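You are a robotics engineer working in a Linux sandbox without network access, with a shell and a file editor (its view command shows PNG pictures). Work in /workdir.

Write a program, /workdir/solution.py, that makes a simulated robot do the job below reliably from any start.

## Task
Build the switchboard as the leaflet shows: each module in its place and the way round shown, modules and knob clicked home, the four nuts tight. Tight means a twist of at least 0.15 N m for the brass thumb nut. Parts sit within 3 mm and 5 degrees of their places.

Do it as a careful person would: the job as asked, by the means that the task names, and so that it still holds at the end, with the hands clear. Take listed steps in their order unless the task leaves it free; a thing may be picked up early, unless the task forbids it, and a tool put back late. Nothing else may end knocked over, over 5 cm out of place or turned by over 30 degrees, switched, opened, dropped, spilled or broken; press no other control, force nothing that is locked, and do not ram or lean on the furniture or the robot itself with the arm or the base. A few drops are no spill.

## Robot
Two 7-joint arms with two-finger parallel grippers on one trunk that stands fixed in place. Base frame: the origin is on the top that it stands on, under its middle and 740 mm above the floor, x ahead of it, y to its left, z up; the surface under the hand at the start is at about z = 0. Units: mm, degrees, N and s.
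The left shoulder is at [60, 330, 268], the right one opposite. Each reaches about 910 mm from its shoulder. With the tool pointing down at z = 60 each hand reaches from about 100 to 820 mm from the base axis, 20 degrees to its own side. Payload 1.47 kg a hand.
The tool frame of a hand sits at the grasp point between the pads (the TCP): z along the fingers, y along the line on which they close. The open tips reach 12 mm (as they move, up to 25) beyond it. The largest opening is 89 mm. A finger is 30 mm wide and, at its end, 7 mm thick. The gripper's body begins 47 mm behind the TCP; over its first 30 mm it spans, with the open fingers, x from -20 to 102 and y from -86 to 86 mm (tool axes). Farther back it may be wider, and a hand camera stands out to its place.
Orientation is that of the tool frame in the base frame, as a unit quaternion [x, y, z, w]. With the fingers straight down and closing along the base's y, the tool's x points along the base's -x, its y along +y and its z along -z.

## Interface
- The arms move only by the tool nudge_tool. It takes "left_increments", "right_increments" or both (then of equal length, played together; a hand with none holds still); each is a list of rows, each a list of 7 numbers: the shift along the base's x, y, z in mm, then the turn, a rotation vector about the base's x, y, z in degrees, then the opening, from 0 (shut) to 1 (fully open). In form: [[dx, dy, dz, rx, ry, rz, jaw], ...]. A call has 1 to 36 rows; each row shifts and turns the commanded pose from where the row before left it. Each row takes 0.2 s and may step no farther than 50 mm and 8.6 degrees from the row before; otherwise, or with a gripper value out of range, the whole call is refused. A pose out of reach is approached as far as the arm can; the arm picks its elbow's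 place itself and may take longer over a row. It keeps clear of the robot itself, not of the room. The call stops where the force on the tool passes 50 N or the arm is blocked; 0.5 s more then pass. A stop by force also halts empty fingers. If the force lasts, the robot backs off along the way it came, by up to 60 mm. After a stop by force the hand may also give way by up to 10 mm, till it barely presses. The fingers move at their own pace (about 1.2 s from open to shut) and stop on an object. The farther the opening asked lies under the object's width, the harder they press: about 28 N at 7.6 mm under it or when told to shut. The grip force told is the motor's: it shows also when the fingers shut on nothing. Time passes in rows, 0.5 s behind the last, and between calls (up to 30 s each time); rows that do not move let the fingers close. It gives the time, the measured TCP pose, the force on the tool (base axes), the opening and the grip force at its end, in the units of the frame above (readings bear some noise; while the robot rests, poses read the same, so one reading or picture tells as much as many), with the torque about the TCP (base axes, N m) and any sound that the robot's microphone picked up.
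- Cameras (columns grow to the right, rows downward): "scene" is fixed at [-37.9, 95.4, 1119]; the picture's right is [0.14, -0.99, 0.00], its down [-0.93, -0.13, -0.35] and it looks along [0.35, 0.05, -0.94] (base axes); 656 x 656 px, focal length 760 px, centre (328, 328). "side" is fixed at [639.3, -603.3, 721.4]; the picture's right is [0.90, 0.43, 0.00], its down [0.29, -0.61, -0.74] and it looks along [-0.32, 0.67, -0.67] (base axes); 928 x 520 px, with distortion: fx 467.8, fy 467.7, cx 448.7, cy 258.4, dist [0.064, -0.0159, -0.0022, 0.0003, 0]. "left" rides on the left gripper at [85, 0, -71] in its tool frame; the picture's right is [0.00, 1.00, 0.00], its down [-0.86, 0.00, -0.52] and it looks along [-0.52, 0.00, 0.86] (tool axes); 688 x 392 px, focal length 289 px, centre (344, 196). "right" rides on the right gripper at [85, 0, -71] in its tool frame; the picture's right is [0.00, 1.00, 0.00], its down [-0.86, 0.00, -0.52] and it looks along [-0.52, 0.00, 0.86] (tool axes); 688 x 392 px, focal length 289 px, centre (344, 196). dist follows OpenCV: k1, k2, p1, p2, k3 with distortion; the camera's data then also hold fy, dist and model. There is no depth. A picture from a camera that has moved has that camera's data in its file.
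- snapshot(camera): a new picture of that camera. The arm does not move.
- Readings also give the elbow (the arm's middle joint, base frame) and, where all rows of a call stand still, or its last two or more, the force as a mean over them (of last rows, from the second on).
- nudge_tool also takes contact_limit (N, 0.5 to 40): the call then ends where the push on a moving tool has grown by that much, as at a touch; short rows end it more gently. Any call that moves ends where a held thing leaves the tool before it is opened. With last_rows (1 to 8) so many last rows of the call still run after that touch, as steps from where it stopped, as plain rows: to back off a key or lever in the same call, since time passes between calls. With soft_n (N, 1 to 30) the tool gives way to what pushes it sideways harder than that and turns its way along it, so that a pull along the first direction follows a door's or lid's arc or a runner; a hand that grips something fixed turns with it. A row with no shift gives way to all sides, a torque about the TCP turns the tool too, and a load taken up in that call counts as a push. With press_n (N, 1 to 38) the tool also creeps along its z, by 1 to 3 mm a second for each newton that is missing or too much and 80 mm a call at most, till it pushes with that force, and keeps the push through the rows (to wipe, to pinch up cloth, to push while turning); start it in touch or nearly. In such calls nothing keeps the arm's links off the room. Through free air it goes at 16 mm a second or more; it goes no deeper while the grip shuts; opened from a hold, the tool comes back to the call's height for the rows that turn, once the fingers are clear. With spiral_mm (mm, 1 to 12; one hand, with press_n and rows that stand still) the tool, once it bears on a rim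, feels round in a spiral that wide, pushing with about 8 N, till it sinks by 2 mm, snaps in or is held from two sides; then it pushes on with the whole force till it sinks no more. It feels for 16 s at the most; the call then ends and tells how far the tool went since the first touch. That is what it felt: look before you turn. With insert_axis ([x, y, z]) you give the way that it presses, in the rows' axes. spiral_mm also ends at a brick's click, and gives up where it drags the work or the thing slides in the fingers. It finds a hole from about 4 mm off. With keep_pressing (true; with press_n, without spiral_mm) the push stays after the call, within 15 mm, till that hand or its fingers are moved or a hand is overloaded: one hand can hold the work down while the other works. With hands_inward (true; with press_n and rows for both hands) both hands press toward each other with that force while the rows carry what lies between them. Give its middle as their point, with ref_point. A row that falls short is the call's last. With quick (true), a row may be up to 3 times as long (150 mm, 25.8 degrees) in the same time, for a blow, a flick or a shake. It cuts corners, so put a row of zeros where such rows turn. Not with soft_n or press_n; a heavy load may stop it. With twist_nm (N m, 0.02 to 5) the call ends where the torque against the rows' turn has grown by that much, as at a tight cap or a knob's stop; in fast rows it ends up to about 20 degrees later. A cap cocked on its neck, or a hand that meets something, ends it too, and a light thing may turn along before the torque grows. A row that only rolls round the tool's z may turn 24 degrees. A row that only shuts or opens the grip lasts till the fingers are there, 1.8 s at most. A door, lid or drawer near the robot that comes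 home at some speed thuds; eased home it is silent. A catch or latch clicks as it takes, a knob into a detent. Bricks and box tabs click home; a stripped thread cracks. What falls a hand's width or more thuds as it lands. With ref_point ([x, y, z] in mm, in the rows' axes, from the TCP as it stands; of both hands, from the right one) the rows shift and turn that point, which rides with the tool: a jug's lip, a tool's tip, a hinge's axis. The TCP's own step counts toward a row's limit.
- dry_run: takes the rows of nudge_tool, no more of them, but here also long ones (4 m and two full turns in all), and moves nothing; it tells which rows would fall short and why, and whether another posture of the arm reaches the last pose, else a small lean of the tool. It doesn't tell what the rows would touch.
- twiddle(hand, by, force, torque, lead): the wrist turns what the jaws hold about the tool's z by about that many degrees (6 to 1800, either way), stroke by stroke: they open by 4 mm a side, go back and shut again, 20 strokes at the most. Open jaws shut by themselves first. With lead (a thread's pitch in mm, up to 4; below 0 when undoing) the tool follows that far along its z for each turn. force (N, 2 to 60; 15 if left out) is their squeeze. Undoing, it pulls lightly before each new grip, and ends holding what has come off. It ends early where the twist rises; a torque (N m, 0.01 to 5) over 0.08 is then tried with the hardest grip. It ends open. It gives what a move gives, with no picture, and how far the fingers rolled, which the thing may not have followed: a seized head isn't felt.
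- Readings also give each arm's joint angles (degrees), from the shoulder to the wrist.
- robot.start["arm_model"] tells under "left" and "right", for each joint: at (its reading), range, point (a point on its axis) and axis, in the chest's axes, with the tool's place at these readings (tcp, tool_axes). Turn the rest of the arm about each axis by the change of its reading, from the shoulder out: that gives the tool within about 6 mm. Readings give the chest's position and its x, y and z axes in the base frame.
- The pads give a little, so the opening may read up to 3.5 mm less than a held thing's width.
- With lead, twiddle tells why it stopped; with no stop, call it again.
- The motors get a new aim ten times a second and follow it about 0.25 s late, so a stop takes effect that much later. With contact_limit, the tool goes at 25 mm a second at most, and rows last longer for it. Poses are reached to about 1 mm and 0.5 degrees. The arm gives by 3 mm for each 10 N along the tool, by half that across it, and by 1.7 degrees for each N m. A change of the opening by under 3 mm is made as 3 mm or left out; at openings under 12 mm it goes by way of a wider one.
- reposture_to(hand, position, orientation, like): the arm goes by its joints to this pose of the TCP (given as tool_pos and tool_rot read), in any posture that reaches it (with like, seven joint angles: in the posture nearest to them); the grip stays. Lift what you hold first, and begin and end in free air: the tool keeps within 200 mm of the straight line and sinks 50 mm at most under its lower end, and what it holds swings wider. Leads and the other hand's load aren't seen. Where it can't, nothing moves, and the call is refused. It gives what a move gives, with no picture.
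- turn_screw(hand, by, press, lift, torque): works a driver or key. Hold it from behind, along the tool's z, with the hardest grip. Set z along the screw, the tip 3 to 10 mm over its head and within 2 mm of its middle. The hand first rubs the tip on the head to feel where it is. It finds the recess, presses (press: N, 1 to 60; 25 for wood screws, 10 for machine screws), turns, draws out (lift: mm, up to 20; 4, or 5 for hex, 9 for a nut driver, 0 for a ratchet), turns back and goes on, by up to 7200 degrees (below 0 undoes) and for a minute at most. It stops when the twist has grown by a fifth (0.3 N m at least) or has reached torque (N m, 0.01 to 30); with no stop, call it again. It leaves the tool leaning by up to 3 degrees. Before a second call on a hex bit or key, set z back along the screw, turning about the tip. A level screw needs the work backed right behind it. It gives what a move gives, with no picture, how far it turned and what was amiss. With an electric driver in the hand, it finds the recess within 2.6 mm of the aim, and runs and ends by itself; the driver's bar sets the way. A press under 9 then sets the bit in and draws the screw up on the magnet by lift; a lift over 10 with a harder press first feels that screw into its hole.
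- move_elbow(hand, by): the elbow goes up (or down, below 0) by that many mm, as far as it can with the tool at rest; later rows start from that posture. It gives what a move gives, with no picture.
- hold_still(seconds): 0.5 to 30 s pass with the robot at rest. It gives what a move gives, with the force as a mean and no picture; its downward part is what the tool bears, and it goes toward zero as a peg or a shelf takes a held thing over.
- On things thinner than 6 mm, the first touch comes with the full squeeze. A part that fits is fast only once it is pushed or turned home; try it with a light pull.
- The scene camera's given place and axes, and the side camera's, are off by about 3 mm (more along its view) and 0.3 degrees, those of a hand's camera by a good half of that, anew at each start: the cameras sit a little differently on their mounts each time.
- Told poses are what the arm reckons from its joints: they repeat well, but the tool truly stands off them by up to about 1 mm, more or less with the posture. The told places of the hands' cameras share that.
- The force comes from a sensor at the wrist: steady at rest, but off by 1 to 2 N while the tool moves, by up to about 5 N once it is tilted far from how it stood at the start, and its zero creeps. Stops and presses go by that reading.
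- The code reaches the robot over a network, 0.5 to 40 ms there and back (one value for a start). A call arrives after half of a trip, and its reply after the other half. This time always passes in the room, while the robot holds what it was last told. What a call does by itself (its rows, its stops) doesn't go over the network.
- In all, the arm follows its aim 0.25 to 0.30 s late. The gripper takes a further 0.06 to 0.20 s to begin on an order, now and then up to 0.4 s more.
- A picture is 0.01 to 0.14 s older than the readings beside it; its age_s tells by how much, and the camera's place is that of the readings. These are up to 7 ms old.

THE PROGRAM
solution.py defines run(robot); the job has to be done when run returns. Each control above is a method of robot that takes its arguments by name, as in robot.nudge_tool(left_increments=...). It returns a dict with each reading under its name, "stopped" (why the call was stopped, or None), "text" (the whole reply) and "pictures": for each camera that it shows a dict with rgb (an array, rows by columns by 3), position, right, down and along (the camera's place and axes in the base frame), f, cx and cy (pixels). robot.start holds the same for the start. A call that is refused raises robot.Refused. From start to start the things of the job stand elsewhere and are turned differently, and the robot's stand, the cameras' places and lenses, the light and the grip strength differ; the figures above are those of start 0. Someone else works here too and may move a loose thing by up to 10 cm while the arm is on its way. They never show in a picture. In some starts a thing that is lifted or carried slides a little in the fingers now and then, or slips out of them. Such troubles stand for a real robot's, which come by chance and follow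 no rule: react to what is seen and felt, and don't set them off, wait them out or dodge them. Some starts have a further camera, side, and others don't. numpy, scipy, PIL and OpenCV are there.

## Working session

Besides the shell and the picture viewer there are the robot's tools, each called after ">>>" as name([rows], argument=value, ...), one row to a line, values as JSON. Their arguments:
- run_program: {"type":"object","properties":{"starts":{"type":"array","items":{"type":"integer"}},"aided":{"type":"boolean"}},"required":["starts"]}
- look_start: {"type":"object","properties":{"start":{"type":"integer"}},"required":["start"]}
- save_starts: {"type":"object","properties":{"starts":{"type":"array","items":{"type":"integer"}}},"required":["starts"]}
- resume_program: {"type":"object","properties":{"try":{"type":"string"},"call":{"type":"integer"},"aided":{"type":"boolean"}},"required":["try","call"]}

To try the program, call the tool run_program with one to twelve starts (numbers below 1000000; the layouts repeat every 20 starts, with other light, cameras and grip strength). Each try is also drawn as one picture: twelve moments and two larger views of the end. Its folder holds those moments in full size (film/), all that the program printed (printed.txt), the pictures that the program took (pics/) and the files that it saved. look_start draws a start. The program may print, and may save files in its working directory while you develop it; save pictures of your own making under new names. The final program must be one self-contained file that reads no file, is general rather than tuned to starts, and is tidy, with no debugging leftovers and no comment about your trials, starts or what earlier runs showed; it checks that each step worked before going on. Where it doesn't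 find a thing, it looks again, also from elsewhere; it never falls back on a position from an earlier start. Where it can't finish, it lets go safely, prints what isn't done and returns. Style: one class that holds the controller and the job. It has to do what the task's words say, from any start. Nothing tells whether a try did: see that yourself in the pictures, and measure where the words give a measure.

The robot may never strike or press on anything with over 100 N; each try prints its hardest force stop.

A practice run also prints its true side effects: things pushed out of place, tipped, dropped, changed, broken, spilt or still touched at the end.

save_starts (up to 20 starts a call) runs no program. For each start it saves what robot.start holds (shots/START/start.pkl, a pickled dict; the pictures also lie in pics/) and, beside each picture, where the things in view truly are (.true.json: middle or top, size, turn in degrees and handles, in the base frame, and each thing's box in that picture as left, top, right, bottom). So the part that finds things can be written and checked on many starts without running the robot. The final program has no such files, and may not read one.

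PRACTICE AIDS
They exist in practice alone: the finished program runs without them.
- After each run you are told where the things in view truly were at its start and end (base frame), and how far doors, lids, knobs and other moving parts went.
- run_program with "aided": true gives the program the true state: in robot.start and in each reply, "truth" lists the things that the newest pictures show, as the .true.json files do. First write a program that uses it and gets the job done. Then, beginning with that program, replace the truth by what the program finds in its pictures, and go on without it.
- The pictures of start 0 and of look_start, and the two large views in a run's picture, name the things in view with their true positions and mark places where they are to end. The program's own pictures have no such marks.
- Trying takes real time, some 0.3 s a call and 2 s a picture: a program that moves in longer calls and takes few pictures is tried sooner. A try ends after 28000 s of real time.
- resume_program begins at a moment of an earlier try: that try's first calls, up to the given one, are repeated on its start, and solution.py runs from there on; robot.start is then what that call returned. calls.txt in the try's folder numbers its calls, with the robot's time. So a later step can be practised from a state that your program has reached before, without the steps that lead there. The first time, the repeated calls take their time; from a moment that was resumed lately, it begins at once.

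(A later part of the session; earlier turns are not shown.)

```bash
cd /workdir; sed -n 1,260p src/e3_job.py
```

```text
    # ------------------------------------------------------------ planning

    def open_spots(self, part, obstacles):
        """Places on the table with room for a part, the best first, and the extra cost of each."""
        spots = np.array(list(product(range(180, 660, 20), np.arange(*self.table[:, 1], 20)[4:-3], [0])))
        spots = np.vstack([centre(part) * (1, 1, 0), spots])
        room = np.min([distance(solid, spots + UP * 12) for solid in obstacles], axis=0)
        detour = norm(spots - centre(part)) + norm(spots - centre(self.board))
        costs, chosen = (detour - detour.min()) / 1200 + (80 - room).clip(0) / 150, []
        for i in np.argsort(costs):
            if room[i] > ELBOW_ROOM and len(chosen) < 24 and all(norm(spots[i] - spots[j]) > 55 for j in chosen):
                chosen.append(i)
        return spots[chosen], costs[chosen]

    def resting_places(self, part, reserved):
        """For each way that a part can rest, the poses in which it can be set down, each with its extra cost."""
        obstacles = self.obstacles(self.hand, [part]) + [footprint(frame) for frame in reserved]
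        if part.kind in PLATES:
            stand = nearest_like("cover", self.stands[PLATES.index(part.kind)], part.frame)
            frames = [stand @ pose(shift * (0.6, 1, 0)) for shift in lattice(50, 25) if norm(difference(stand, part.frame)) < 160]
            return [(pose(), [(frame, 0) for frame in frames if clearance(rim(frame, 30), obstacles) > 10])]
        spots, costs = self.open_spots(part, obstacles)
        return [(rest, [option for frames in placed(rest, spots, range(0, 360, 30)) for option in zip(frames, costs)])
                for rest in rests_of(part.kind) if len(spots)]

    def grasp_effort(self, step, kind, obstacles):
        """How hard it is to have the hand at a step's place, with the part held as the step has it."""
        tool = step.frame @ step.grasp.tool
        raised = off_the_table(tool, step.grasp.width)
        slack = 5 if kind in PLATES else 12 if step.stage == "put" and (kind in ROUND or step.frame[2, 2] < 0.9) else 0.5
        if raised[2, 3] - tool[2, 3] > slack:
            return np.inf
        effort = self.effort(step.hand, raised, step.grasp.opening, obstacles) + abs(tool[2, 1])
        if kind == "nut" and step.stage == "fit" and effort < np.inf:
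            effort += 150 / (self.free_roll(step.hand, tool, obstacles) + 1e-9) - 1
        return effort

    def free_side(self, seat, among, within):
        """Which way along the row a seat has none of these modules fitted close beside it: 0 for both ways or neither."""
        gaps = [x - seat[0, 3] for kind, x, y, _ in set(STEPS) - set(self.to_do) if kind in among and y == seat[1, 3]]
        return -sum(np.sign(gap) for gap in gaps if abs(gap) < within)

    def steps_after(self, step, kind, grasps, goals, places):
        """The steps that can follow one, each with its extra cost and the least number of moves still left."""
        if step.stage == "put":
            for hand, grasp in product(HANDS, grasps):
                if is_workable(step.frame @ grasp.tool):
                    left = 1 if grasp.fits else 2 + int(grasp.tool[2, 2] > -0.45) + int(grasp.tool[2, 2] > 0.9)
                    yield Record(stage="pick", hand=hand, grasp=grasp, frame=step.frame), grasp.cost + 0.1 * (hand != step.hand), left
            return
        for goal in goals if step.grasp.fits else ():
            yield Record(stage="fit", hand=step.hand, grasp=step.grasp, frame=goal), 1, 0
        rolled = pose(yaw=-step.grasp.side * (kind in ROUND))
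        for rest, options in places:
            extra, left = 1 + 0.2 * (not is_usual(kind, rest)), 1 + int(rest[2, 2] < 0.9) + int(rest[2, 2] < -0.5)
            for frame, detour in options if is_workable(rest @ rolled @ step.grasp.tool) else ():
                yield Record(stage="put", hand=step.hand, grasp=step.grasp, frame=frame @ rolled), extra + detour, left

    def plan(self, part, seat, reserved=()):
        """The first of the easiest moves that take a part to its seat, or None.

        The search goes best first over picks and puts, and works out a step's effort only when its turn comes.
        With reserved, the poses that the board is to go through, the first move puts the part out of their way.
        """
        turns = (0, 180) if part.kind == "grid" else like_turns(part.kind)
        goals = [[self.board.frame, *reserved][-1] @ seat @ pose(yaw=turn) for turn in turns]
        obstacles = {(hand, last): self.obstacles(hand, [part, self.board] if last else [part])
                     for hand, last in product(HANDS, (False, True))}
        grasps = grasps_of(part.kind, self.free_side(seat, WIDE + NARROW, 35) if part.kind in NARROW else 0)
        places, order, reached, known = self.resting_places(part, reserved), count(), set(), {}

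        def effort(step):
            key = step.stage, step.hand, step.grasp.opening, ((step.frame @ step.grasp.tool).round(2) + 0).tobytes()
            if key not in known:
                known[key] = self.grasp_effort(step, part.kind, obstacles[step.hand, step.stage == "fit"])
            return known[key]

        easiest = min(effort(Record(stage="fit", hand=hand, grasp=grasp, frame=goal))
                      for hand, grasp, goal in product(HANDS, grasps, goals) if grasp.fits)
        queue = [(0, -1, Record(stage="put", hand=self.hand, frame=part.frame, cost=0, weighed=True, first=None))]
        while queue and easiest < np.inf and len(known) < 8000:
            rank, _, step = heappop(queue)
            state = (step.hand, id(step.grasp), not step.first) if step.stage == "pick" else (step.stage, step.frame.tobytes(), not reached)
            if state in reached:
                continue
            if not step.weighed:
                step.cost, step.weighed = step.cost + effort(step), True
                if step.cost < np.inf:
                    heappush(queue, (rank + effort(step) - 0.2, next(order), step))
                continue
            if step.stage == "fit":
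                return Record(part=part, whole_cost=step.cost, **vars(step.first or step))
            for new, extra, left in self.steps_after(step, part.kind, grasps, goals if step.first or not reserved else [], places):
                new.cost, new.weighed = step.cost + extra, False
                new.first = step.first or (step if reached and step.stage == "put" else None)
                heappush(queue, (new.cost + (1.3 * left + easiest if left else 0) + 0.2, next(order), new))
            reached.add(state)
        return None

    def free_roll(self, hand, tool, obstacles):
        """How far the hand can roll clockwise from this pose, up to one stroke."""
        arm, joints = self.arms[hand], posture(self.arms[hand], tool)
        for angle in range(15, 151, 15):
            rolled = joints + np.eye(7)[6] * arm.sense * angle
            if strain(arm, rolled) == np.inf or self.room(hand, rolled, 35, obstacles) < 0:
                return angle - 15
        return 150

    def next_move(self, kind, seat):
        """A part of this kind and the move to make with it, if any: a fallen one comes first, then the easiest to fit."""
        parts, moves, goal = self.seek(kind), [], (self.board.frame @ seat)[:3, 3]
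        parts.sort(key=lambda part: (part is not self.fallen, part.frame[2, 2] < 0.9, norm(centre(part) - goal)))
        for part in parts:
            move = self.plan(part, seat)
            if part is self.fallen or move and move.whole_cost < (1.8 if part.frame[2, 2] > 0.9 else 2.8):
                return part, move
            moves += [move] if move else []
        move = min(moves, key=lambda move: move.whole_cost, default=None)
        return move.part if move else parts[0], move

    def way_out(self, part):
        """A pinch, and the shift with it that takes a hemmed-in or fallen part to an open spot on the table."""
        obstacles = {hand: self.obstacles(hand, [part]) for hand in HANDS}
        lowest = centre(part) * (1, 1, 0) + UP * apply(part.frame, shape_of(part.kind).corners)[:, 2].min()
        shifts = [spot - lowest for spot in self.open_spots(part, obstacles[self.hand])[0]
                  if norm(spot - lowest) > 30 and all(norm(spot - arm.foot) > 230 for arm in self.arms.values())]
        weighed = ((pinch.cost + self.effort(hand, pinch.tool, pinch.opening, obstacles[hand], (-2, 0)), hand, pinch)
                   for pinch in (pinches_of(part) if part.kind in STOCK else ()) for hand in HANDS)
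        options = islice((option for option in weighed if option[0] < np.inf), 30)
        for (_, hand, pinch), shift in product(sorted(options, key=lambda option: option[0]), shifts):
            if self.effort(hand, off_the_table(shifted(pinch.tool, shift), pinch.opening), pinch.opening, obstacles[hand]) < np.inf:
                return hand, pinch, shift
        raise RuntimeError(f"there is no way to take the {part.kind} to its place")

    # ------------------------------------------------------------ getting the board into reach

    def spare_reach(self, board):
        """By how much the places still to be filled are farther from the arms' feet and the mast than is needed."""
        places = apply(board, [(x, y, 0) for _, x, y, _ in self.to_do])
        return (norm(places[:, None] - [*(arm.foot for arm in self.arms.values()), (0, 0, 0)]) - (225, 225, 175)).min()

    def in_the_way(self, course):
        """The small parts that the board would crowd in going through these poses."""
        parts = [thing for thing in self.loose if thing.kind in STOCK]
        before, *after = (distance(footprint(frame), np.reshape([centre(part) for part in parts], (-1, 3)))
                          for frame in (self.board.frame, *course))
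        return [part for part, crowded in zip(parts, np.min(after, 0) < np.minimum(before, ELBOW_ROOM) - 3) if crowded]

    def board_course(self):
        """The poses through which to slide the board into reach, with the least way and the least to clear.

        A board that has been put down on top of something goes back to where it last stood level.
        """
        if self.board.frame[2, 2] < np.cos(np.radians(2)):
            back = difference(upright(self.board.frame), self.level_board)
            return [*stepped(self.board.frame[None], np.outer((1 / 3, 2 / 3, 1), back), np.zeros(3))[0], self.level_board]
        self.board.frame = self.level_board = upright(self.board.frame)
        if self.spare_reach(self.board.frame) > -10:
            return None
        fixed = self.obstacles(self.hand, [self.board, *(thing for thing in self.loose if thing.kind in STOCK)])
        steps = np.array([[*shift, 0, 0, turn] for shift in lattice(160, 8) for turn in range(-45, 46, 9)])
        costs = np.maximum(norm(steps[:, :3]) / 50, np.abs(steps[:, 5]) / 30) + norm(steps) / 200
        courses = np.stack([stepped(self.board.frame[None], steps * share, np.zeros(3))[0] for share in (1 / 3, 2 / 3, 1)], 1)
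        best, least = None, np.inf
        for cost, course in ((costs[i], courses[i]) for i in np.argsort(costs)):
            if cost < least and self.spare_reach(course[-1]) > 0:
                cost += sum(1 if part.frame[2, 2] > 0.9 else 0.3 for part in self.in_the_way(course))
                if cost < least and min(clearance(rim(frame, 15), fixed) for frame in course) > 8:
                    best, least = list(course), cost
        return best

    def slide_board(self, course):
        """Sets one part out of the board's way or, if there is none, slides the board along its course."""
        for part in self.in_the_way(course):
            if move := self.plan(part, next(pose(place) for kind, *place in STEPS if kind == part.kind), course):
                self.pick(move)
                return self.set_down(move.frame)
        if self.in_the_way(course):
            raise RuntimeError("there is no way to make room for the board")
        options = []
        for hand, grasp in product(HANDS, grasps_of(self.board.kind)):
            tools, obstacles = [frame @ grasp.tool for frame in (self.board.frame, *course)], self.obstacles(hand, [self.board])
            cost = max(self.effort(hand, tool, grasp.opening, obstacles) for tool in tools) + grasp.cost + 0.1 * (hand != self.hand)
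            if cost < np.inf and np.ptp([posture(self.arms[hand], tool)[6] for tool in tools]) < 120:
                options.append(Record(part=self.board, hand=hand, grasp=grasp, cost=cost))
        if not options:
            raise RuntimeError("there is no way to slide the board")
        self.slide(min(options, key=lambda option: option.cost), course)

    # ------------------------------------------------------------ taking, carrying and setting down

    def take_hold(self, move):
        """Looks at a thing from above and grips it, if it still lies as the move has it; returns its pose in the hand."""
        part, grasp, kind, planned = move.part, move.grasp, move.part.kind, move.part.frame
        name = "board" if part is self.board else kind
        self.use(move.hand)
        self.failures.append((self.hand, planned @ grasp.tool))
        if self.arm.opening != grasp.opening:
            self.set_fingers(grasp.opening)
        self.travel(shifted(planned @ grasp.tool, UP * HOVER))
        seen = self.confirms(part)
        if not seen or part is self.fallen and kind in STOCK:
            self.forget(part)
        if not seen:
            raise RuntimeError(f"the {name} wasn't seen where it lay")
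        frame = nearest_like(kind, part.frame, planned)
        if part.kind != kind or norm(difference(planned, frame)) > 10:
            self.failures.pop()
            raise RuntimeError(f"the {name} lies otherwise than it seemed")
        tool = off_the_table(frame @ grasp.tool, grasp.width)
        joints = posture(self.arm, tool)
        if joints is None or self.room(self.hand, joints, grasp.opening, self.obstacles(self.hand, [part])) < -1.5:
            raise RuntimeError(f"there is no room to take the {name}")
        self.nudge(shifted(tool, UP * 40))
        if self.nudge(tool, stride=5, contact_limit=6):
            raise RuntimeError(f"the fingers met something at the {name}")
        self.set_fingers(0)
        if abs(self.reading("width") - grasp.width) > 2.5:
            self.set_fingers(grasp.opening)
            raise RuntimeError(f"the fingers didn't close on the {name}")
        self.failures.pop()
        return inverse(tool) @ frame

    def lift(self, part, grasp, grip):
        self.held = Record(kind=part.kind, grasp=grasp, grip=grip, origin=self.arm.aim @ grip)
        self.forget(part)
        self.rise(HOVER)

    def pick(self, move):
        self.lift(move.part, move.grasp, self.take_hold(move))

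    def slide(self, move, course):
        """Grips the board or a plate, and draws it through these poses without lifting it."""
        grip = self.take_hold(move)
        for frame in course:
            if self.nudge(frame @ inverse(grip), stride=6, contact_limit=14):
                break
        move.part.frame = shifted(upright(self.tool() @ grip), UP * course[-1][2, 3])
        self.let_go(move.grasp.opening)
        self.rise(HOVER)
        self.confirms(move.part)

    def lift_out(self, part):
        """Pinches a part that no proper grasp can take, and puts it where there is more room, to be looked at anew."""
        hand, pinch, shift = self.way_out(part)
        self.use(hand)
        self.failures.append((hand, pinch.tool))
        self.set_fingers(pinch.opening)
        self.travel(shifted(pinch.tool, UP * HOVER))
        place = centre(part)
        in_place = self.confirms(part) and norm(centre(part) - place) < 4
        self.forget(part)
        if not in_place or self.nudge(shifted(pinch.tool, (centre(part) - place) * (1, 1, 0)), stride=5, contact_limit=6):
            raise RuntimeError(f"the {part.kind} couldn't be pinched")
        self.set_fingers(0)
        if self.reading("width") < 8:
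            raise RuntimeError(f"the fingers didn't close on the {part.kind}")
        tool = self.arm.aim
        self.lift(part, Record(width=self.reading("width"), opening=pinch.opening), inverse(tool) @ part.frame)
```

```bash
cd /workdir; sed -n 260,499p src/e3_job.py
```

```text
        self.lift(part, Record(width=self.reading("width"), opening=pinch.opening), inverse(tool) @ part.frame)
        self.travel(shifted(tool, shift + UP * HOVER))
        self.release_at(shifted(tool, shift), shifted(part.frame, shift))
        self.forget(self.loose[-1])

    def carry_over(self, place, on_board):
        """Brings the held thing above a place on the table or the board; returns the tool's pose down there."""
        def goal():
            return (self.board.frame @ place if on_board else place) @ inverse(self.held.grip)

        height = HOVER + 10 * (self.held.kind in PLATES) - place[2, 3] if on_board else HOVER
        for _ in range(4):
            self.travel(shifted(goal(), UP * height))
            if not on_board:
                self.look()
            elif not self.confirms(self.board):
                raise RuntimeError("the board wasn't seen where it stood")
            if norm(difference(self.arm.aim, shifted(goal(), UP * height))) < 8:
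                self.nudge(shifted(goal(), UP * height))
                self.tare = np.array(self.reading("contact_force"))
                return goal()
        raise RuntimeError(f"the {self.held.kind} didn't come to rest over its place")

    def set_down(self, frame):
        held, tool = self.held, self.carry_over(frame, False)
        if clearance(apply(frame, shape_of(held.kind).corners), [bounding_block(t.kind, t.frame) for t in self.loose]) < 2:
            raise RuntimeError(f"the place for the {held.kind} is taken")
        self.release_at(tool, frame)

    def release_at(self, tool, frame):
        held = self.held
        self.nudge(shifted(off_the_table(tool, held.grasp.width), UP * 30), contact_limit=8)
        self.nudge(off_the_table(shifted(tool, UP * -2), held.grasp.width), stride=4, contact_limit=3)
        self.let_go(held.grasp.opening)
        self.loose.append(Record(kind=held.kind, frame=frame, quality=0.5, seen_from=HOVER))
        self.rise(HOVER)

    def get_clear(self):
        """Lifts the hand over everything; what it still holds goes back where it came from, or else straight down."""
        if self.tool()[2, 3] < 105:
            self.nudge(shifted(self.tool(), UP * (135 - self.tool()[2, 3])))
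        if self.held:
            with suppress(RuntimeError, self.robot.Refused):
                self.travel(shifted(self.held.origin @ inverse(self.held.grip), UP * HOVER))
        if self.held:
            frame = self.tool() @ self.held.grip
            drop = UP * (self.held.origin[2, 3] - frame[2, 3])
            self.release_at(shifted(self.tool(), drop), shifted(frame, drop))

    # ------------------------------------------------------------ fitting the parts

    def height_over(self, goal):
        return self.tool()[2, 3] - goal[2, 3]

    def bear_down(self, goal, above, most):
        """Pushes down in small steps, until low enough, a snap or this force.

        The hand gives way sideways, and draws in toward its arm's foot as the arm bends outward under the load.
        """
        inward = unit((self.arm.foot - goal[:3, 3])[:2])
        for _ in range(45):
            push = self.force()
            if self.snapped or push[2] > most or self.height_over(goal) < above:
                break
            down = 2 if 8 < push[2] < 30 else 1.2
            aside = (0.11 * push[:2]).clip(-1.2, 1.2) + 0.2 * down * inward * (push[2] > 5)
            self.nudge(shifted(self.arm.aim, [*aside, -down]))

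    def insert(self, place):
        """Lowers the held part into its place on the board, feeling for the way in if need be, and lets it go.

        A narrow module is tight in its slot, so once it is in the mouth it is pushed on in one stroke.
        """
        kind, goal = self.held.kind, self.carry_over(place, True)
        above, engaged, most, opening = INSERTION[kind]
        self.lost_at = goal[:3, 3]
        touched = self.nudge(shifted(goal, UP * above), stride=4, contact_limit=6 if kind in PLATES else 3.5)
        if kind in NARROW and self.height_over(goal) < engaged + 1:
            self.nudge(shifted(goal, 3 * unit(self.arm.foot - goal[:3, 3]) - UP * 15), stride=5, contact_limit=30)
            self.nudge(self.tool())
        if not self.snapped:
            self.follow_board()
        if touched:
            self.bear_down(goal, above + 0.7, most)
        if self.height_over(goal) > engaged:
            self.nudge(self.tool())
            self.rows(np.zeros(6), 5, press_n=max(most, 9), spiral_mm=3, insert_axis=[0, 0, -1])
            self.arm.aim = self.tool()
            self.follow_board()
        if self.height_over(goal) > engaged:
            raise RuntimeError(f"the {kind} didn't go into its place")
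        self.let_go(opening)

    def reach_for(self, kind, place):
        """Brings a hand over a part that sits in its place, and round it if it is a nut."""
        frame = self.board.frame @ place
        steps = [Record(stage="fit", hand=hand, grasp=grasp, frame=frame)
                 for hand, grasp in product(HANDS, grasps_of(kind)) if grasp.fits]
        step = min(steps, key=lambda step: self.grasp_effort(step, kind, self.obstacles(step.hand, [self.board])))
        self.use(step.hand)
        self.set_fingers(step.grasp.opening)
        self.travel(shifted(frame @ step.grasp.tool, UP * 50))
        if kind == "nut":
            self.nudge(shifted(frame @ step.grasp.tool, UP * 4), stride=4, contact_limit=4)

    def touch(self, point, opening):
        """Lifts the fingers off a part and feels down onto a point of it; returns the tool's pose if it is home."""
        self.rise(24)
        self.set_fingers(opening)
        home = tool_pose(point + UP * tip_reach(opening), tool_numbers(self.arm.aim)[3])
        self.nudge(shifted(home, UP * 19))
        self.tare = np.array(self.reading("contact_force"))
        if not self.nudge(shifted(home, UP * -5), stride=4, contact_limit=3) or self.height_over(home) > 16:
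            raise RuntimeError("the part isn't felt in its place")
        return home

    def press_on(self, kind, seat, along):
        """Presses a module or the knob with the fingertips, astride what stands out of its face; says if it is low enough."""
        top = {"knob": KNOB_TOP, "rocker": 30.5}.get(kind, CAP_TOP)
        aside = 4 * self.free_side(seat, NARROW, 25)
        home = self.touch(apply(self.board.frame @ seat, (aside, along, top)), {"fan": 20, "lamp": 22, "breaker": 33}.get(kind, 0))
        unloaded = self.arm.aim
        self.bear_down(home, -3, 41)
        height = self.height_over(home)
        self.nudge(unloaded)
        return height < 2

    def click_home(self, kind, seat):
        return any(self.press_on(kind, seat, along) and self.snapped for along in (0, 3, -3))

    def lay_flat(self, kind, seat):
        """Feels whether a plate has slid all the way down its studs, and helps it if it hasn't."""
        for _ in range(3):
            home = self.touch(apply(self.board.frame, (0, 0, GRID_TOP if kind == "grid" else COVER_TOP)), 0)
            if self.height_over(home) < 1.8:
                return True
            self.rows(np.zeros(6), 5, press_n=12, spiral_mm=2)
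            self.arm.aim = self.tool()
        return False

    def screw_down(self, kind, seat):
        """Turns the nut between the fingers until it is tight, and feels whether it is down on the cover."""
        start = self.arm.aim
        stroke = max(30, self.free_roll(self.hand, start, self.obstacles(self.hand, [self.board])))
        for _ in range(3300 // stroke):
            tight = "rose to the torque" in self.command("twiddle", hand=self.hand, by=stroke, lead=0.8, torque=0.2)
            self.arm.aim, self.arm.opening = self.tool(), 31
            if tight:
                self.set_fingers(36)
                return self.height_over(self.touch(apply(self.board.frame @ seat, UP * NUT_TOP), 0)) < 2
            back = wrap(tool_numbers(start)[3] - tool_numbers(self.arm.aim)[3])
            self.rows([0, 0, 0, *(self.arm.aim[:3, 2] * -back)], int(abs(back) / 22) + 1)
            self.arm.aim = self.tool()
        return False

    # ------------------------------------------------------------ the job

    def bring(self, kind, seat):
        """Makes one move toward having a part of this kind in its place; returns its pose on the board once it is."""
        if self.board.seen_from == np.inf:
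            return self.find_board()
        if (place := self.dropped_in(kind, seat)) is not None:
            self.reach_for(kind, place)
            return place
        if course := self.board_course():
            return self.slide_board(course)
        part, move = self.next_move(kind, seat)
        if not move:
            return self.lift_out(part)
        if move.stage == "put" and kind in PLATES:
            return self.slide(move, [move.frame])
        place = pose(seat[:3, 3], round(heading((inverse(self.board.frame) @ move.frame)[:, 0]) / 30) * 30)
        self.pick(move)
        if move.stage == "put":
            return self.set_down(move.frame)
        self.insert(place)
        return place

    def do_step(self, kind, seat):
        """Makes one move toward fitting a part of this kind, and says whether it is fitted."""
        if (place := self.bring(kind, seat)) is None:
            return False
        self.doubts += 1
        if not (self.lay_flat if kind in PLATES else self.screw_down if kind == "nut" else self.click_home)(kind, seat):
            if self.doubts < 5:
                raise RuntimeError(f"the {kind} didn't go home")
            self.faults.append(f"a {kind} isn't home")
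        if kind == "grid":
            self.board.frame = self.board.frame @ shifted(place, -place[:3, 3])
        self.board.kind, self.snapped, self.doubts = max(self.board.kind, STEPS.index(self.to_do.pop(0)) + 1), False, 0
        return True

    def check_modules(self):
        """Puts modules that a jolt has thrown out back on the list; if there are any, presses the others home again."""
        views = list(self.look_round(self.board.frame[:3, 3], 260))
        fitted = [step for step in STEPS[1:] if step not in self.to_do]
        gone = [(kind, *place) for kind, *place in fitted if not shows_module(views, kind, self.board.frame @ pose(place))]
        self.to_do, self.jolted = sorted(self.to_do + gone, key=STEPS.index), False
        for kind, *place in (step for step in fitted if gone and step not in gone):
            self.reach_for(kind, pose(place))
            if not any(self.press_on(kind, pose(place), along) for along in (0, 3, -3)):
                self.faults.append(f"a {kind} was jolted and isn't home")
            self.snapped = False
            self.get_clear()
        return True

    def persist(self, action, *arguments):
        """Repeats an action, each time with the hand free and clear, until it says that it is done."""
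        self.failures = []
        for _ in range(24):
            try:
                self.get_clear()
                if action(*arguments):
                    return True
            except (RuntimeError, self.robot.Refused) as setback:
                print(f"Trying again: {setback}.")
        return False

    def fit_parts(self):
        while self.to_do:
            kind, *place = self.to_do[0]
            if not self.persist(self.do_step, kind, pose(place)):
                self.faults.append(f"the {kind} and the parts after it aren't fitted")
                return
            if self.jolted and 1 < self.board.kind <= len(SLOTS) + 1:
                self.persist(self.check_modules)

    def build(self):
        if self.persist(self.survey, cycle((300, 350, 270))):
            self.fit_parts()
        else:
            self.faults.append("the box and the plates weren't found, so nothing is fitted")
        for finish in (self.get_clear, self.park):
            with suppress(RuntimeError, self.robot.Refused):
                finish()
        print("Not done: " + "; ".join(self.faults) + "." if self.faults else "The switchboard is built.")


def run(robot):
    Switchboard(robot).build()
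```

```bash
cd /workdir; cat src/e1_moves.py
```

```text
# ---------------------------------------------------------------- the controller

class Switchboard:
    """Drives both arms, one at a time, and builds the switchboard.

    A step that goes wrong raises RuntimeError; the hand is then freed and the step is begun anew.
    """

    def __init__(self, robot):
        self.robot, self.readings = robot, robot.start
        self.arms = {hand: arm_model(robot.start, hand) for hand in HANDS}
        self.table = np.array([[np.inf] * 2, [-np.inf] * 2])
        for hand, arm in self.arms.items():
            self.hand, self.arm, picture = hand, arm, robot.start["pictures"][hand]
            arm.aim, arm.opening, arm.idle = self.tool(), FULL_OPENING, self.joints()
            arm.mount, arm.hue = np.eye(4), mat_colour(make_view(picture, np.eye(4)))
            self.measure_table(self.view(picture, []))
        self.board, self.leaflet, self.loose, self.stands = None, None, [], []
        self.held, self.fallen, self.lost_at = None, None, np.array([400.0, 0, 0])
        self.tare, self.snapped, self.level_board = np.zeros(3), False, None
        self.to_do, self.jolted, self.faults = list(STEPS), False, []
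        self.doubts, self.vain_searches, self.failures, self.first_yaws = 0, 0, [], cycle((0, 15, 30))

    # ------------------------------------------------------------ readings and plain moves

    def reading(self, name):
        return self.readings[f"{self.hand}_{name}"]

    def tool(self):
        frame = pose(self.reading("tool_pos"))
        frame[:3, :3] = Rotation.from_quat(self.reading("tool_rot")).as_matrix()
        return frame

    def joints(self):
        return np.array(self.reading("joint angles"))

    def force(self):
        return np.array(self.reading("contact_force")) - self.tare

    def command(self, control, **arguments):
        """Calls one of the robot's controls, and returns why it stopped early, if it did."""
        self.readings = getattr(self.robot, control)(**arguments)
        self.snapped |= "snap" in str(self.readings.get("heard"))
        self.jolted |= "thud" in str(self.readings.get("heard"))
        stopped = self.readings["stopped"] or ""
        if stopped:
            self.arm.aim = self.tool()
        if self.held and ("left the tool" in stopped or self.reading("width") < self.held.grasp.width / 2):
            kind, self.held, self.lost_at = self.held.kind, None, self.tool()[:3, 3]
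            raise RuntimeError(f"the {kind} slipped out of the fingers")
        return stopped

    def rows(self, step, count, **options):
        row = [*(np.asarray(step) / count).tolist(), self.arm.opening / FULL_OPENING]
        return self.command("nudge_tool", **{f"{self.hand}_increments": [row] * count}, **options)

    def nudge(self, goal, stride=25, **options):
        """Moves the tool straight to a pose close by."""
        step, self.arm.aim = difference(self.arm.aim, goal), goal
        count = int(np.clip(np.ceil(max(norm(step[:3]) / stride, norm(step[3:]) / 7)), 1, 36))
        return self.rows(step, count, **options)

    def rise(self, by):
        return self.nudge(shifted(self.arm.aim, UP * by))

    def set_fingers(self, opening):
        self.arm.opening = opening
        self.rows(np.zeros(6), 1)

    def let_go(self, opening):
        """Takes the load off the hand and opens it."""
        self.nudge(self.tool())
        self.held = None
        self.set_fingers(opening)

    # ------------------------------------------------------------ keeping clear

    def robot_blocks(self, hand):
        """The camera mast, and the other arm where it stands idle."""
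        other = self.arms[HANDS[hand == HANDS[0]]]
        line, tool = links(other, other.idle), forward(other, other.idle)[0]
        return [block(pose((8, 0, 68)), (132, 112, 136), 45), column((-10, 10), 45, 0, 1100), column(other.foot, 75, 0, 190),
                column(other.foot, 125, 190, 400), *link_blocks(line), block(tool @ pose((25, 0, -75)), (160, 172, 190), 50)]

    def obstacles(self, hand, without=()):
        """The robot, the walls behind the table and at its left end, and everything on it."""
        far, left = self.table[1]
        solids = self.robot_blocks(hand) + [block(pose((far + 100, 0, 400)), (200, 3000, 1600)),
                                            block(pose((300, left + 100, 400)), (3000, 200, 1600))]
        if not self.board:
            return solids + [block(pose((400, 0, 0)), (800, 3000, 200))]
        solids.append(block(self.leaflet.frame @ pose(pitch=30) @ pose((60, 0, 155)), (124, 432, 316)))
        return solids + stand_blocks(self.stands) + [bounding_block(thing.kind, thing.frame) for thing in [self.board, *self.loose]
                                                     if not any(thing is other for other in without)]

    def room(self, hand, joints, opening, obstacles, load=None):
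        """By how much the fingers, the hand, the arm and a load are clearer than they have to be."""
        arm = self.arms[hand]
        tool, line = forward(arm, joints)[0], links(arm, joints)
        fingers, body = (apply(tool, points) for points in hand_points(round(opening)))
        along = np.vstack([np.linspace(start, end, 6) for start, end in zip(line, line[1:])])[3:]
        own = [column(arm.foot, 85, 0, 190), column(arm.foot, 110, 190, 340)]
        spare = [clearance(fingers, obstacles) - 2.5, clearance(body, obstacles + own) - 7, body[:, 2].min() - 10,
                 clearance(along, obstacles, LINK_RADIUS + 30) - LINK_RADIUS]
        if load is not None:
            spare.append(clearance(apply(tool, load), [*obstacles, column(arm.foot, 63, 0, 340)]) - 4)
        return min(spare)

    def effort(self, hand, tool, opening, obstacles, margins=(0, 10)):
        """How awkward or cramped it is to come down to this pose; infinite without the margins there and above it."""
        arm, cost = self.arms[hand], 0
        for height, wanted in zip((0, HOVER), margins):
            joints = posture(arm, shifted(tool, UP * height))
            if strain(arm, joints) == np.inf or (room := self.room(hand, joints, opening, obstacles)) < wanted:
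                return np.inf
            cost = max(cost, strain(arm, joints) + max(0, 10 - room) / 20)
        return cost + 0.7 * sum(hand == other and norm(difference(tool, known)) < 25 for other, known in self.failures)

    def stopovers(self, ends):
        """Postures to pass through between two: above either, or in the open with the wrist turned as in either."""
        tools = [shifted(tool, UP * (height - tool[2, 3])) for tool in (forward(self.arm, joints)[0] for joints in ends)
                 for height in (150, 220, 330) if height > tool[2, 3]]
        stops = [posture(self.arm, tool) for tool in tools]
        for out, bearing, height in product((260, 400, 530), range(-60, 61, 30), (170, 300)):
            middle = posture(self.arm, tool_pose(apply(pose(self.arm.foot, bearing), (out, 0, height)), 180 + bearing))
            stops += [np.r_[middle[:6], joints[6]] for joints in ends]
        return [joints for joints in stops if strain(self.arm, joints) < np.inf]

    def route(self, last, refused):
        """The shortest clear chain of postures that leads to the last; a leg is checked only when its turn comes."""
        obstacles, opening = self.obstacles(self.hand), self.held.grasp.width if self.held else self.arm.opening
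        load = surface_points(bounding_block(self.held.kind, self.held.grip), 15) if self.held else None

        def room(joints):
            return self.room(self.hand, joints, opening, obstacles, load) if forward(self.arm, joints)[0][2, 3] > 60 else -np.inf

        def is_clear(i, j):
            least = min(10, *(room(stops[end]) - 2 for end in (i, j)))
            between = np.linspace(stops[i], stops[j], int(joint_span(stops[i], stops[j]) / 2.5) + 2)
            return (not any(np.allclose((stops[i], stops[j]), leg, atol=2) for leg in refused)
                    and all(room(joints) >= least for joints in np.random.default_rng(0).permutation(between)))

        stops = [self.joints(), last]
        if room(last) < -4:
            return []
        if is_clear(0, 1):
            return [last]
        stops += [joints for joints in self.stopovers(stops) if room(joints) > 12]
        lengths = joint_span(np.array(stops)[:, None], stops) + 25 * (1 - np.eye(len(stops)))
        queue, chains = [(0, 0, 0, 0)], {}
        while queue and 1 not in chains:
            _, gone, i, j = heappop(queue)
            if j not in chains and (not chains or is_clear(i, j)):
                chains[j] = [*chains.get(i, ()), stops[j]]
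                for k, length in enumerate(gone + lengths[j]):
                    heappush(queue, (length + 1.5 * lengths[k, 1], length, j, k))
        return chains.get(1, [])[1:]

    def swing(self, joints):
        """Goes by the joints to a posture; in halves where the robot won't make the whole move at once."""
        goal = forward(self.arm, joints)[0]
        try:
            stopped = self.command("reposture_to", hand=self.hand, position=goal[:3, 3].tolist(), like=joints.tolist(),
                                   orientation=Rotation.from_matrix(goal[:3, :3]).as_quat().tolist())
        except self.robot.Refused:
            if np.abs(joints - self.joints()).max() < 45:
                raise
            self.swing((self.joints() + joints) / 2)
            return self.swing(joints)
        if stopped:
            raise RuntimeError(f"the {self.hand} arm was stopped on its way")
        self.arm.aim = goal

    def travel(self, goal):
        """Takes the hand through free air to a pose, by the first way that is clear."""
        if norm(difference(self.arm.aim, goal)) < 20:
            self.nudge(goal)
            return
        last, refused = posture(self.arm, goal), []
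        while strain(self.arm, last) < np.inf and len(refused) < 5 and (route := self.route(last, refused)):
            try:
                for joints in route:
                    self.swing(joints)
                return
            except self.robot.Refused:
                refused.append((self.joints(), joints))
        raise RuntimeError(f"the {self.hand} hand found no clear way")

    def park(self):
        """Takes the hand up and out to its own side."""
        base, (right, left) = self.arm.foot, self.table[:, 1]
        aside = np.clip(base[1] + 200 * np.sign(base[1]), right, left - 160) - base[1]
        out = np.array([np.sqrt(250 ** 2 - aside ** 2), aside])
        self.travel(tool_pose((*(base[:2] + out), 450), 180 + heading(out)))
        self.arm.idle = self.joints()

    def use(self, hand):
        if hand != self.hand:
            self.park()
            self.hand, self.arm = hand, self.arms[hand]
```

```bash
cd /workdir; cat src/c_body.py
```

```text
# ---------------------------------------------------------------- the robot's body and obstacles

def tip_reach(opening):
    """How far the fingertips stand beyond the TCP."""
    return float(np.interp(opening, (0, 12, 26, 34, 45, 55, 70, 89), (24.4, 24.9, 24.8, 24.3, 23.4, 22, 18.5, 12)))


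def block(frame, size, rounding=0.0, pieces=()):
    """A box about the frame's origin, its upright edges rounded with this radius; it may hold convex pieces."""
    half = np.array(size, float) / 2
    return Record(frame=frame, back=inverse(frame), half=half, rounding=rounding, radius=norm(half), pieces=pieces)


def column(place, radius, bottom, top):
    return block(pose((*place[:2], (bottom + top) / 2)), (2 * radius, 2 * radius, top - bottom), radius)


def bounding_block(kind, frame):
    shape = shape_of(kind)
    size = np.ptp(shape.corners, axis=0)
    pieces = [] if kind in STOCK else [planes @ inverse(frame) for planes in shape.solids]
    return block(frame @ pose(shape.corners.min(0) + size / 2), size, size[0] / 2 if kind in ROUND else 0, pieces)


def footprint(board):
    return block(board, (*PLATE, 200))


def rim(frame, height):
    """Points all round the outline of the box or of a plate, at a height above the table."""
    outline = oblong(*PLATE)
    points = np.vstack(np.linspace(outline, np.roll(outline, 1, 0), 12, endpoint=False))
    return ring(apply(frame, ring(points, 0))[:, :2], height)


def stand_blocks(plates):
    """For each of these poses of a plate, the two strips under it and the low tie at their one end or the other."""
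    return [block(shifted(plate, UP * -STRIP_TOP) @ pose(np.multiply(place, side)), size) for plate in plates for side in (-1, 1)
            for place, size in (((80, 0, 0), (18, 166, 2 * STRIP_TOP)), ((0, 72, 0), (160, 20, 6)))]


def corners(solid):
    return apply(solid.frame, np.array(list(product((-1, 1), repeat=3))) * solid.half)


def surface_points(solid, spacing):
    axes = [np.linspace(-1, 1, int(np.ceil(2 * half / spacing)) + 1) for half in solid.half]
    cells = np.array(list(product(*axes)))
    return apply(solid.frame, cells[np.abs(cells).max(1) == 1] * solid.half)


def distance(solid, points):
    """How far each point is from a block; inside it, less than zero."""
    def beyond(first, second):
        larger = np.maximum(first, second)
        return np.where(np.minimum(first, second) > 0, np.sqrt(first * first + second * second), larger)

    x, y, z = np.abs(solid.back[:3, :3] @ points.T + solid.back[:3, 3:]) - solid.half[:, None]
    gaps = beyond(beyond(x + solid.rounding, y + solid.rounding) - solid.rounding, z)
    if solid.pieces and (near := gaps < 18).any():
        finer = np.min([(planes[:, :3] @ points[near].T + planes[:, 3:]).max(0) for planes in solid.pieces], axis=0)
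        gaps[near] = np.maximum(gaps[near], finer.clip(None, 18))
    return gaps


def clearance(points, solids, enough=20.0):
    """The least distance from the points to any of the solids, counted up to enough."""
    columns = points.T.copy()
    middles = np.array([solid.frame[:3, 3] for solid in solids]).reshape(-1, 3)
    apart = norm(middles - middles.clip(columns.min(1), columns.max(1)))
    return min([enough] + [distance(solid, points).min() for solid, gap in zip(solids, apart) if gap < solid.radius + enough])


@lru_cache(None)
def finger_blocks(opening):
    """Tips, pads and links of both fingers, in the tool frame."""
    tip = tip_reach(opening)
    knuckle = np.array([np.interp(opening, (0, 45, 55, 89), values) for values in ((52, 70, 74, 85), (-36, -48, -52, -64))])
    root = np.array([opening / 2 + 13, tip - 44])
    along = knuckle - root
    blocks = []
    for side in (pose(), pose(yaw=180)):
        link = pose((0, *(root + knuckle) / 2), roll=heading(along)) @ pose((0, 0, -9))
        blocks += [block(side @ pose((0, opening / 2 + 3.5, tip - 5)), (30, 7, 10)),
                   block(side @ pose((0, opening / 2 + 6.5, tip - 30)), (30, 13, 42)),
                   block(side @ link, (26, norm(along), 18))]
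    return blocks


@lru_cache(None)
def hand_points(opening):
    """Points all over the fingers, and over the gripper's body with its camera, in the tool frame."""
    fingers = finger_blocks(opening)
    body = [block(pose((3, 0, -66)), (46, 102, 42)), block(pose((0, 0, -120)), (70, 100, 66)),
            block(pose((0, 0, -215)), (92, 92, 124)), block(pose((-43, 0, -96)), (26, 40, 36)),
            block(pose((88, 0, -80), pitch=-CAMERA_LEAN), (28, 34, 28)),
            block(pose((54, 0, -103), pitch=-CAMERA_LEAN), (56, 14, 10))]
    return (np.vstack([surface_points(b, 6) for b in fingers if b.half[0] == 15]),
            np.vstack([surface_points(b, 14) for b in body + [b for b in fingers if b.half[0] != 15]]))


def arm_model(start, hand):
    model = start["arm_model"][hand]
    chest = pose(start["chest position"])
    chest[:3, :3] = np.transpose(start["chest axes"])
    tool = pose(model["tcp"])
    tool[:3, :3] = Rotation.from_matrix(np.transpose(model["tool_axes"])).as_matrix()
    points, axes = apply(chest, model["point"]), unit(np.array(model["axis"]) @ chest[:3, :3].T)
    return Record(zero=np.array(model["at"]), limits=np.array(model["range"]), tool=chest @ tool,
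                  points=points, axes=axes, sense=np.sign(axes[0, 2]), foot=points[0] * (1, 1, 0))


def forward(arm, joints):
    """The tool's pose at these joint angles, with a point on each joint's axis and the axes."""
    turns = Rotation.from_rotvec(arm.axes * np.radians(joints - arm.zero)[:, None]).as_matrix()
    frame, points, axes = np.eye(4), np.empty((7, 3)), np.empty((7, 3))
    for i in range(7):
        points[i], axes[i] = apply(frame, arm.points[i]), frame[:3, :3] @ arm.axes[i]
        frame[:3, :3] = frame[:3, :3] @ turns[i]
        frame[:3, 3] = points[i] - frame[:3, :3] @ arm.points[i]
    return frame @ arm.tool, points, axes


def posture(arm, tool):
    """Joint angles that give this pose with the elbow straight up, or None if it is out of reach."""
    wrist = apply(tool, (0, 0, -247)) - arm.points[0]
    if norm(wrist) > 725:
        return None
    bearing = heading(wrist + [60, 0, 0])
    twist = wrap(tool_numbers(tool)[3] - bearing - 180)
    joints = np.array([arm.sense * bearing, 0, 0, 110, 0, 70, -arm.sense * twist])
    for _ in range(30):
        now, points, axes = forward(arm, joints)
        error = np.r_[difference(now, tool) * np.repeat([1 / 300, np.pi / 180], 3), -np.radians(joints[2])]
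        if np.abs(error).max() < 1e-3:
            joints[6] = wrap(joints[6])
            return joints
        rates = np.vstack([np.cross(axes, now[:3, 3] - points).T / 300, axes.T, np.eye(7)[2]])
        step = np.degrees(np.linalg.solve(rates.T @ rates + 1e-4 * np.eye(7), rates.T @ error))
        joints += step * min(1, 25 / np.abs(step).max())
    return None


def strain(arm, joints):
    """How awkward a posture is: 0 if easy, about 1 near a joint's end or a straight wrist, infinite out of reach."""
    if joints is None or joints[3] < 18 or (joints < arm.limits[:, 0] + 2).any() or (joints > arm.limits[:, 1] - 2).any():
        return np.inf
    excess = ((45 - joints[3]) / 30, (joints[3] - 160) / 20, (abs(joints[6]) - 150) / 40,
              (abs(joints[4]) - 50) / 70, (25 - joints[5]) / 15, (-joints[1] - 50) / 50)
    return float(np.sum(np.clip(excess, 0, None)))


def joint_span(start, end):
    """How long a move between two postures is, in degrees; the wrist counts for less."""
    return norm(np.subtract(end, start) * [1, 1, 1, 1, 0.5, 0.5, 0.3])


def links(arm, joints):
    """The corners of a line that runs through the arm's links, from the shoulder to the flange."""
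    _, points, axes = forward(arm, joints)
    bend = points[4] + 0.67 * axes[4] * ((points[3] - points[4]) @ axes[4])
    return np.array([points[1], points[3], bend, points[4], points[6]])


def link_blocks(line):
    blocks = []
    for start, end in zip(line, line[1:]):
        along = end - start
        frame = pose((start + end) / 2, heading(along), np.degrees(np.arccos(unit(along)[2])))
        blocks.append(block(frame, np.add((0, 0, norm(along)), 2 * LINK_RADIUS), LINK_RADIUS))
    return blocks


# ---------------------------------------------------------------- grasps

def bar_holds(kind):
    """Where the fingertips can take a plate or the board, each with the width there."""
    if kind == "grid":
        return [(pose((0, y, -3)), width) for y, width in ((0, 34.8), (-70.8, 28.3), (70.8, 28.3))]
    if kind == "cover":
        return [(pose((x, y, 0.5)), width) for x in (-29, 29) for y, width in ((0, 27.6), (-72.6, 24.9), (72.6, 24.9))]
    if kind == 0:
        return [(pose(yaw=side) @ pose((x, y, 28), yaw), width) for side in (0, 180) for x, y, yaw, width
                in ((-55, 77.2, 0, 15.7), (0, 77.2, 0, 15.7), (55, 77.2, 0, 15.7), (111.1, 0, 90, 27.8))]
    if kind == 1:
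        return [(shifted(tips, UP * BOX_TOP), width) for tips, width in bar_holds("grid")]
    return [(pose((*SLOTS[0][1:], COVER_TOP + 1.5)), 44.6)]


@lru_cache(None)
def grasps_of(kind, free_side=0):
    """The ways to hold a thing, as tool poses in its frame.

    Only upright ones serve for fitting it: best toward the side on which it will have no neighbour, else over its middle.
    """
    if kind not in STOCK:
        return [Record(tool=tips @ tool_pose(UP * tip_reach(width), flip), width=width, opening=round(width) + 16,
                       cost=0, fits=not tips[1, 3], side=0) for tips, width in bar_holds(kind) for flip in (0, 180)]
    # Each hold is the fingers' lean from the part's z, and the x and z of the middle of their tips.
    holds = {"knob": ((0, 0, 5), (60, -4, 11.5), (90, -6, 8), (120, -7, 1.5), (180, 0, 11)),
             "nut": ((0, 0, 11), (60, -5.5, 12.5), (60, -1.9, 12.5), (90, -7, 16), (120, -7, 7.5), (180, 0, 20))}.get(
        kind, ((0, 0, 21), (60, -2.9, 19), (83, -4.5, 22.5), (41, 0, 17), (23, 4.2, 16.3), (106, -3.8, 26.2),
               (120, -4, 13.5), (180, 0, 25), (83, 3, 22.5)))
    grasps, height = [], shape_of(kind).corners[:, 2].max()

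    def add(tips, flip, width, cost, fits=False):
        for aside in (0, -8, 8):
            tool = tips @ tool_pose(UP * tip_reach(width), flip) @ pose((aside, 0, 0))
            off = abs(round(tool[0, 3]) / 8 - free_side) if fits and free_side else abs(aside) / 8
            grasps.append(Record(tool=tool, width=width, opening=round(width) + 13, cost=cost + off,
                                 fits=fits and not (aside and off), side=side))

    for side in range(0, 360, 30 if kind in ROUND else 90):
        across = kind not in ROUND and side % 180 > 0
        width = {"knob": 25.6, "nut": 21.6}.get(kind, 22 if across and kind in NARROW else 44.6)
        for rank, (lean, x, z) in enumerate(holds):
            for flip in (0, 180) if lean % 180 else (0,):
                add(pose(yaw=side) @ pose((x, 0, z), pitch=lean), flip, width, 0.06 * rank + 0.2 * across, not (lean or across))
        for flip in (-90, 90):
            add(pose(yaw=side) @ pose((-2, 0, height / 2), pitch=90), flip, height, 1.5)
    return grasps


def pinches_of(part):
    """Ways to get some of a part between the fingers, however it lies; first those with most of it facing the pads."""
    faces, pinches = moved(shape_of(part.kind), part.frame).faces, []
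    for yaw, lean, aside, height in product(range(0, 360, 15), (0, -15, -30, 30), (0, -12, 12), (-4, 3, 9)):
        tips = tool_pose(centre(part) + UP * height, yaw, lean) @ pose((aside, 0, 0))
        x, y, z = apply(inverse(tips), faces[:, :3]).T
        if (between := (np.abs(x) < 15) & (z < -1)).any():
            low, high = np.percentile(y[(np.abs(x) < 18) & (z < 3)], (0, 100))
            facing, opening = faces[:, 3:6] @ tips[:3, 1], round(high - low) + 9
            bite = min(faces[between & (np.abs(y - end) < 2.5) & (side * facing > 0.85), 6].sum() for end, side in ((low, -1), (high, 1)))
            pinches.append(Record(tool=off_the_table(tips @ pose((0, (low + high) / 2, -tip_reach(opening))), opening), opening=opening,
                                  cost=80 / (bite + 15) + abs(aside) / 30 + abs(lean) / 40 + opening / 100))
    return sorted(pinches, key=lambda pinch: pinch.cost)


def is_workable(tool):
    """Whether the hand leans no farther than it can work."""
    return abs(tool[2, 1]) < 0.55 and tool[2, 2] < -0.45 and tool[2, 0] > -0.68


def off_the_table(tool, width):
    """The pose raised as far as the fingertips need to stay off the table."""
    return shifted(tool, UP * max(0, 1.5 - apply(tool, hand_points(round(width))[0])[:, 2].min()))
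```

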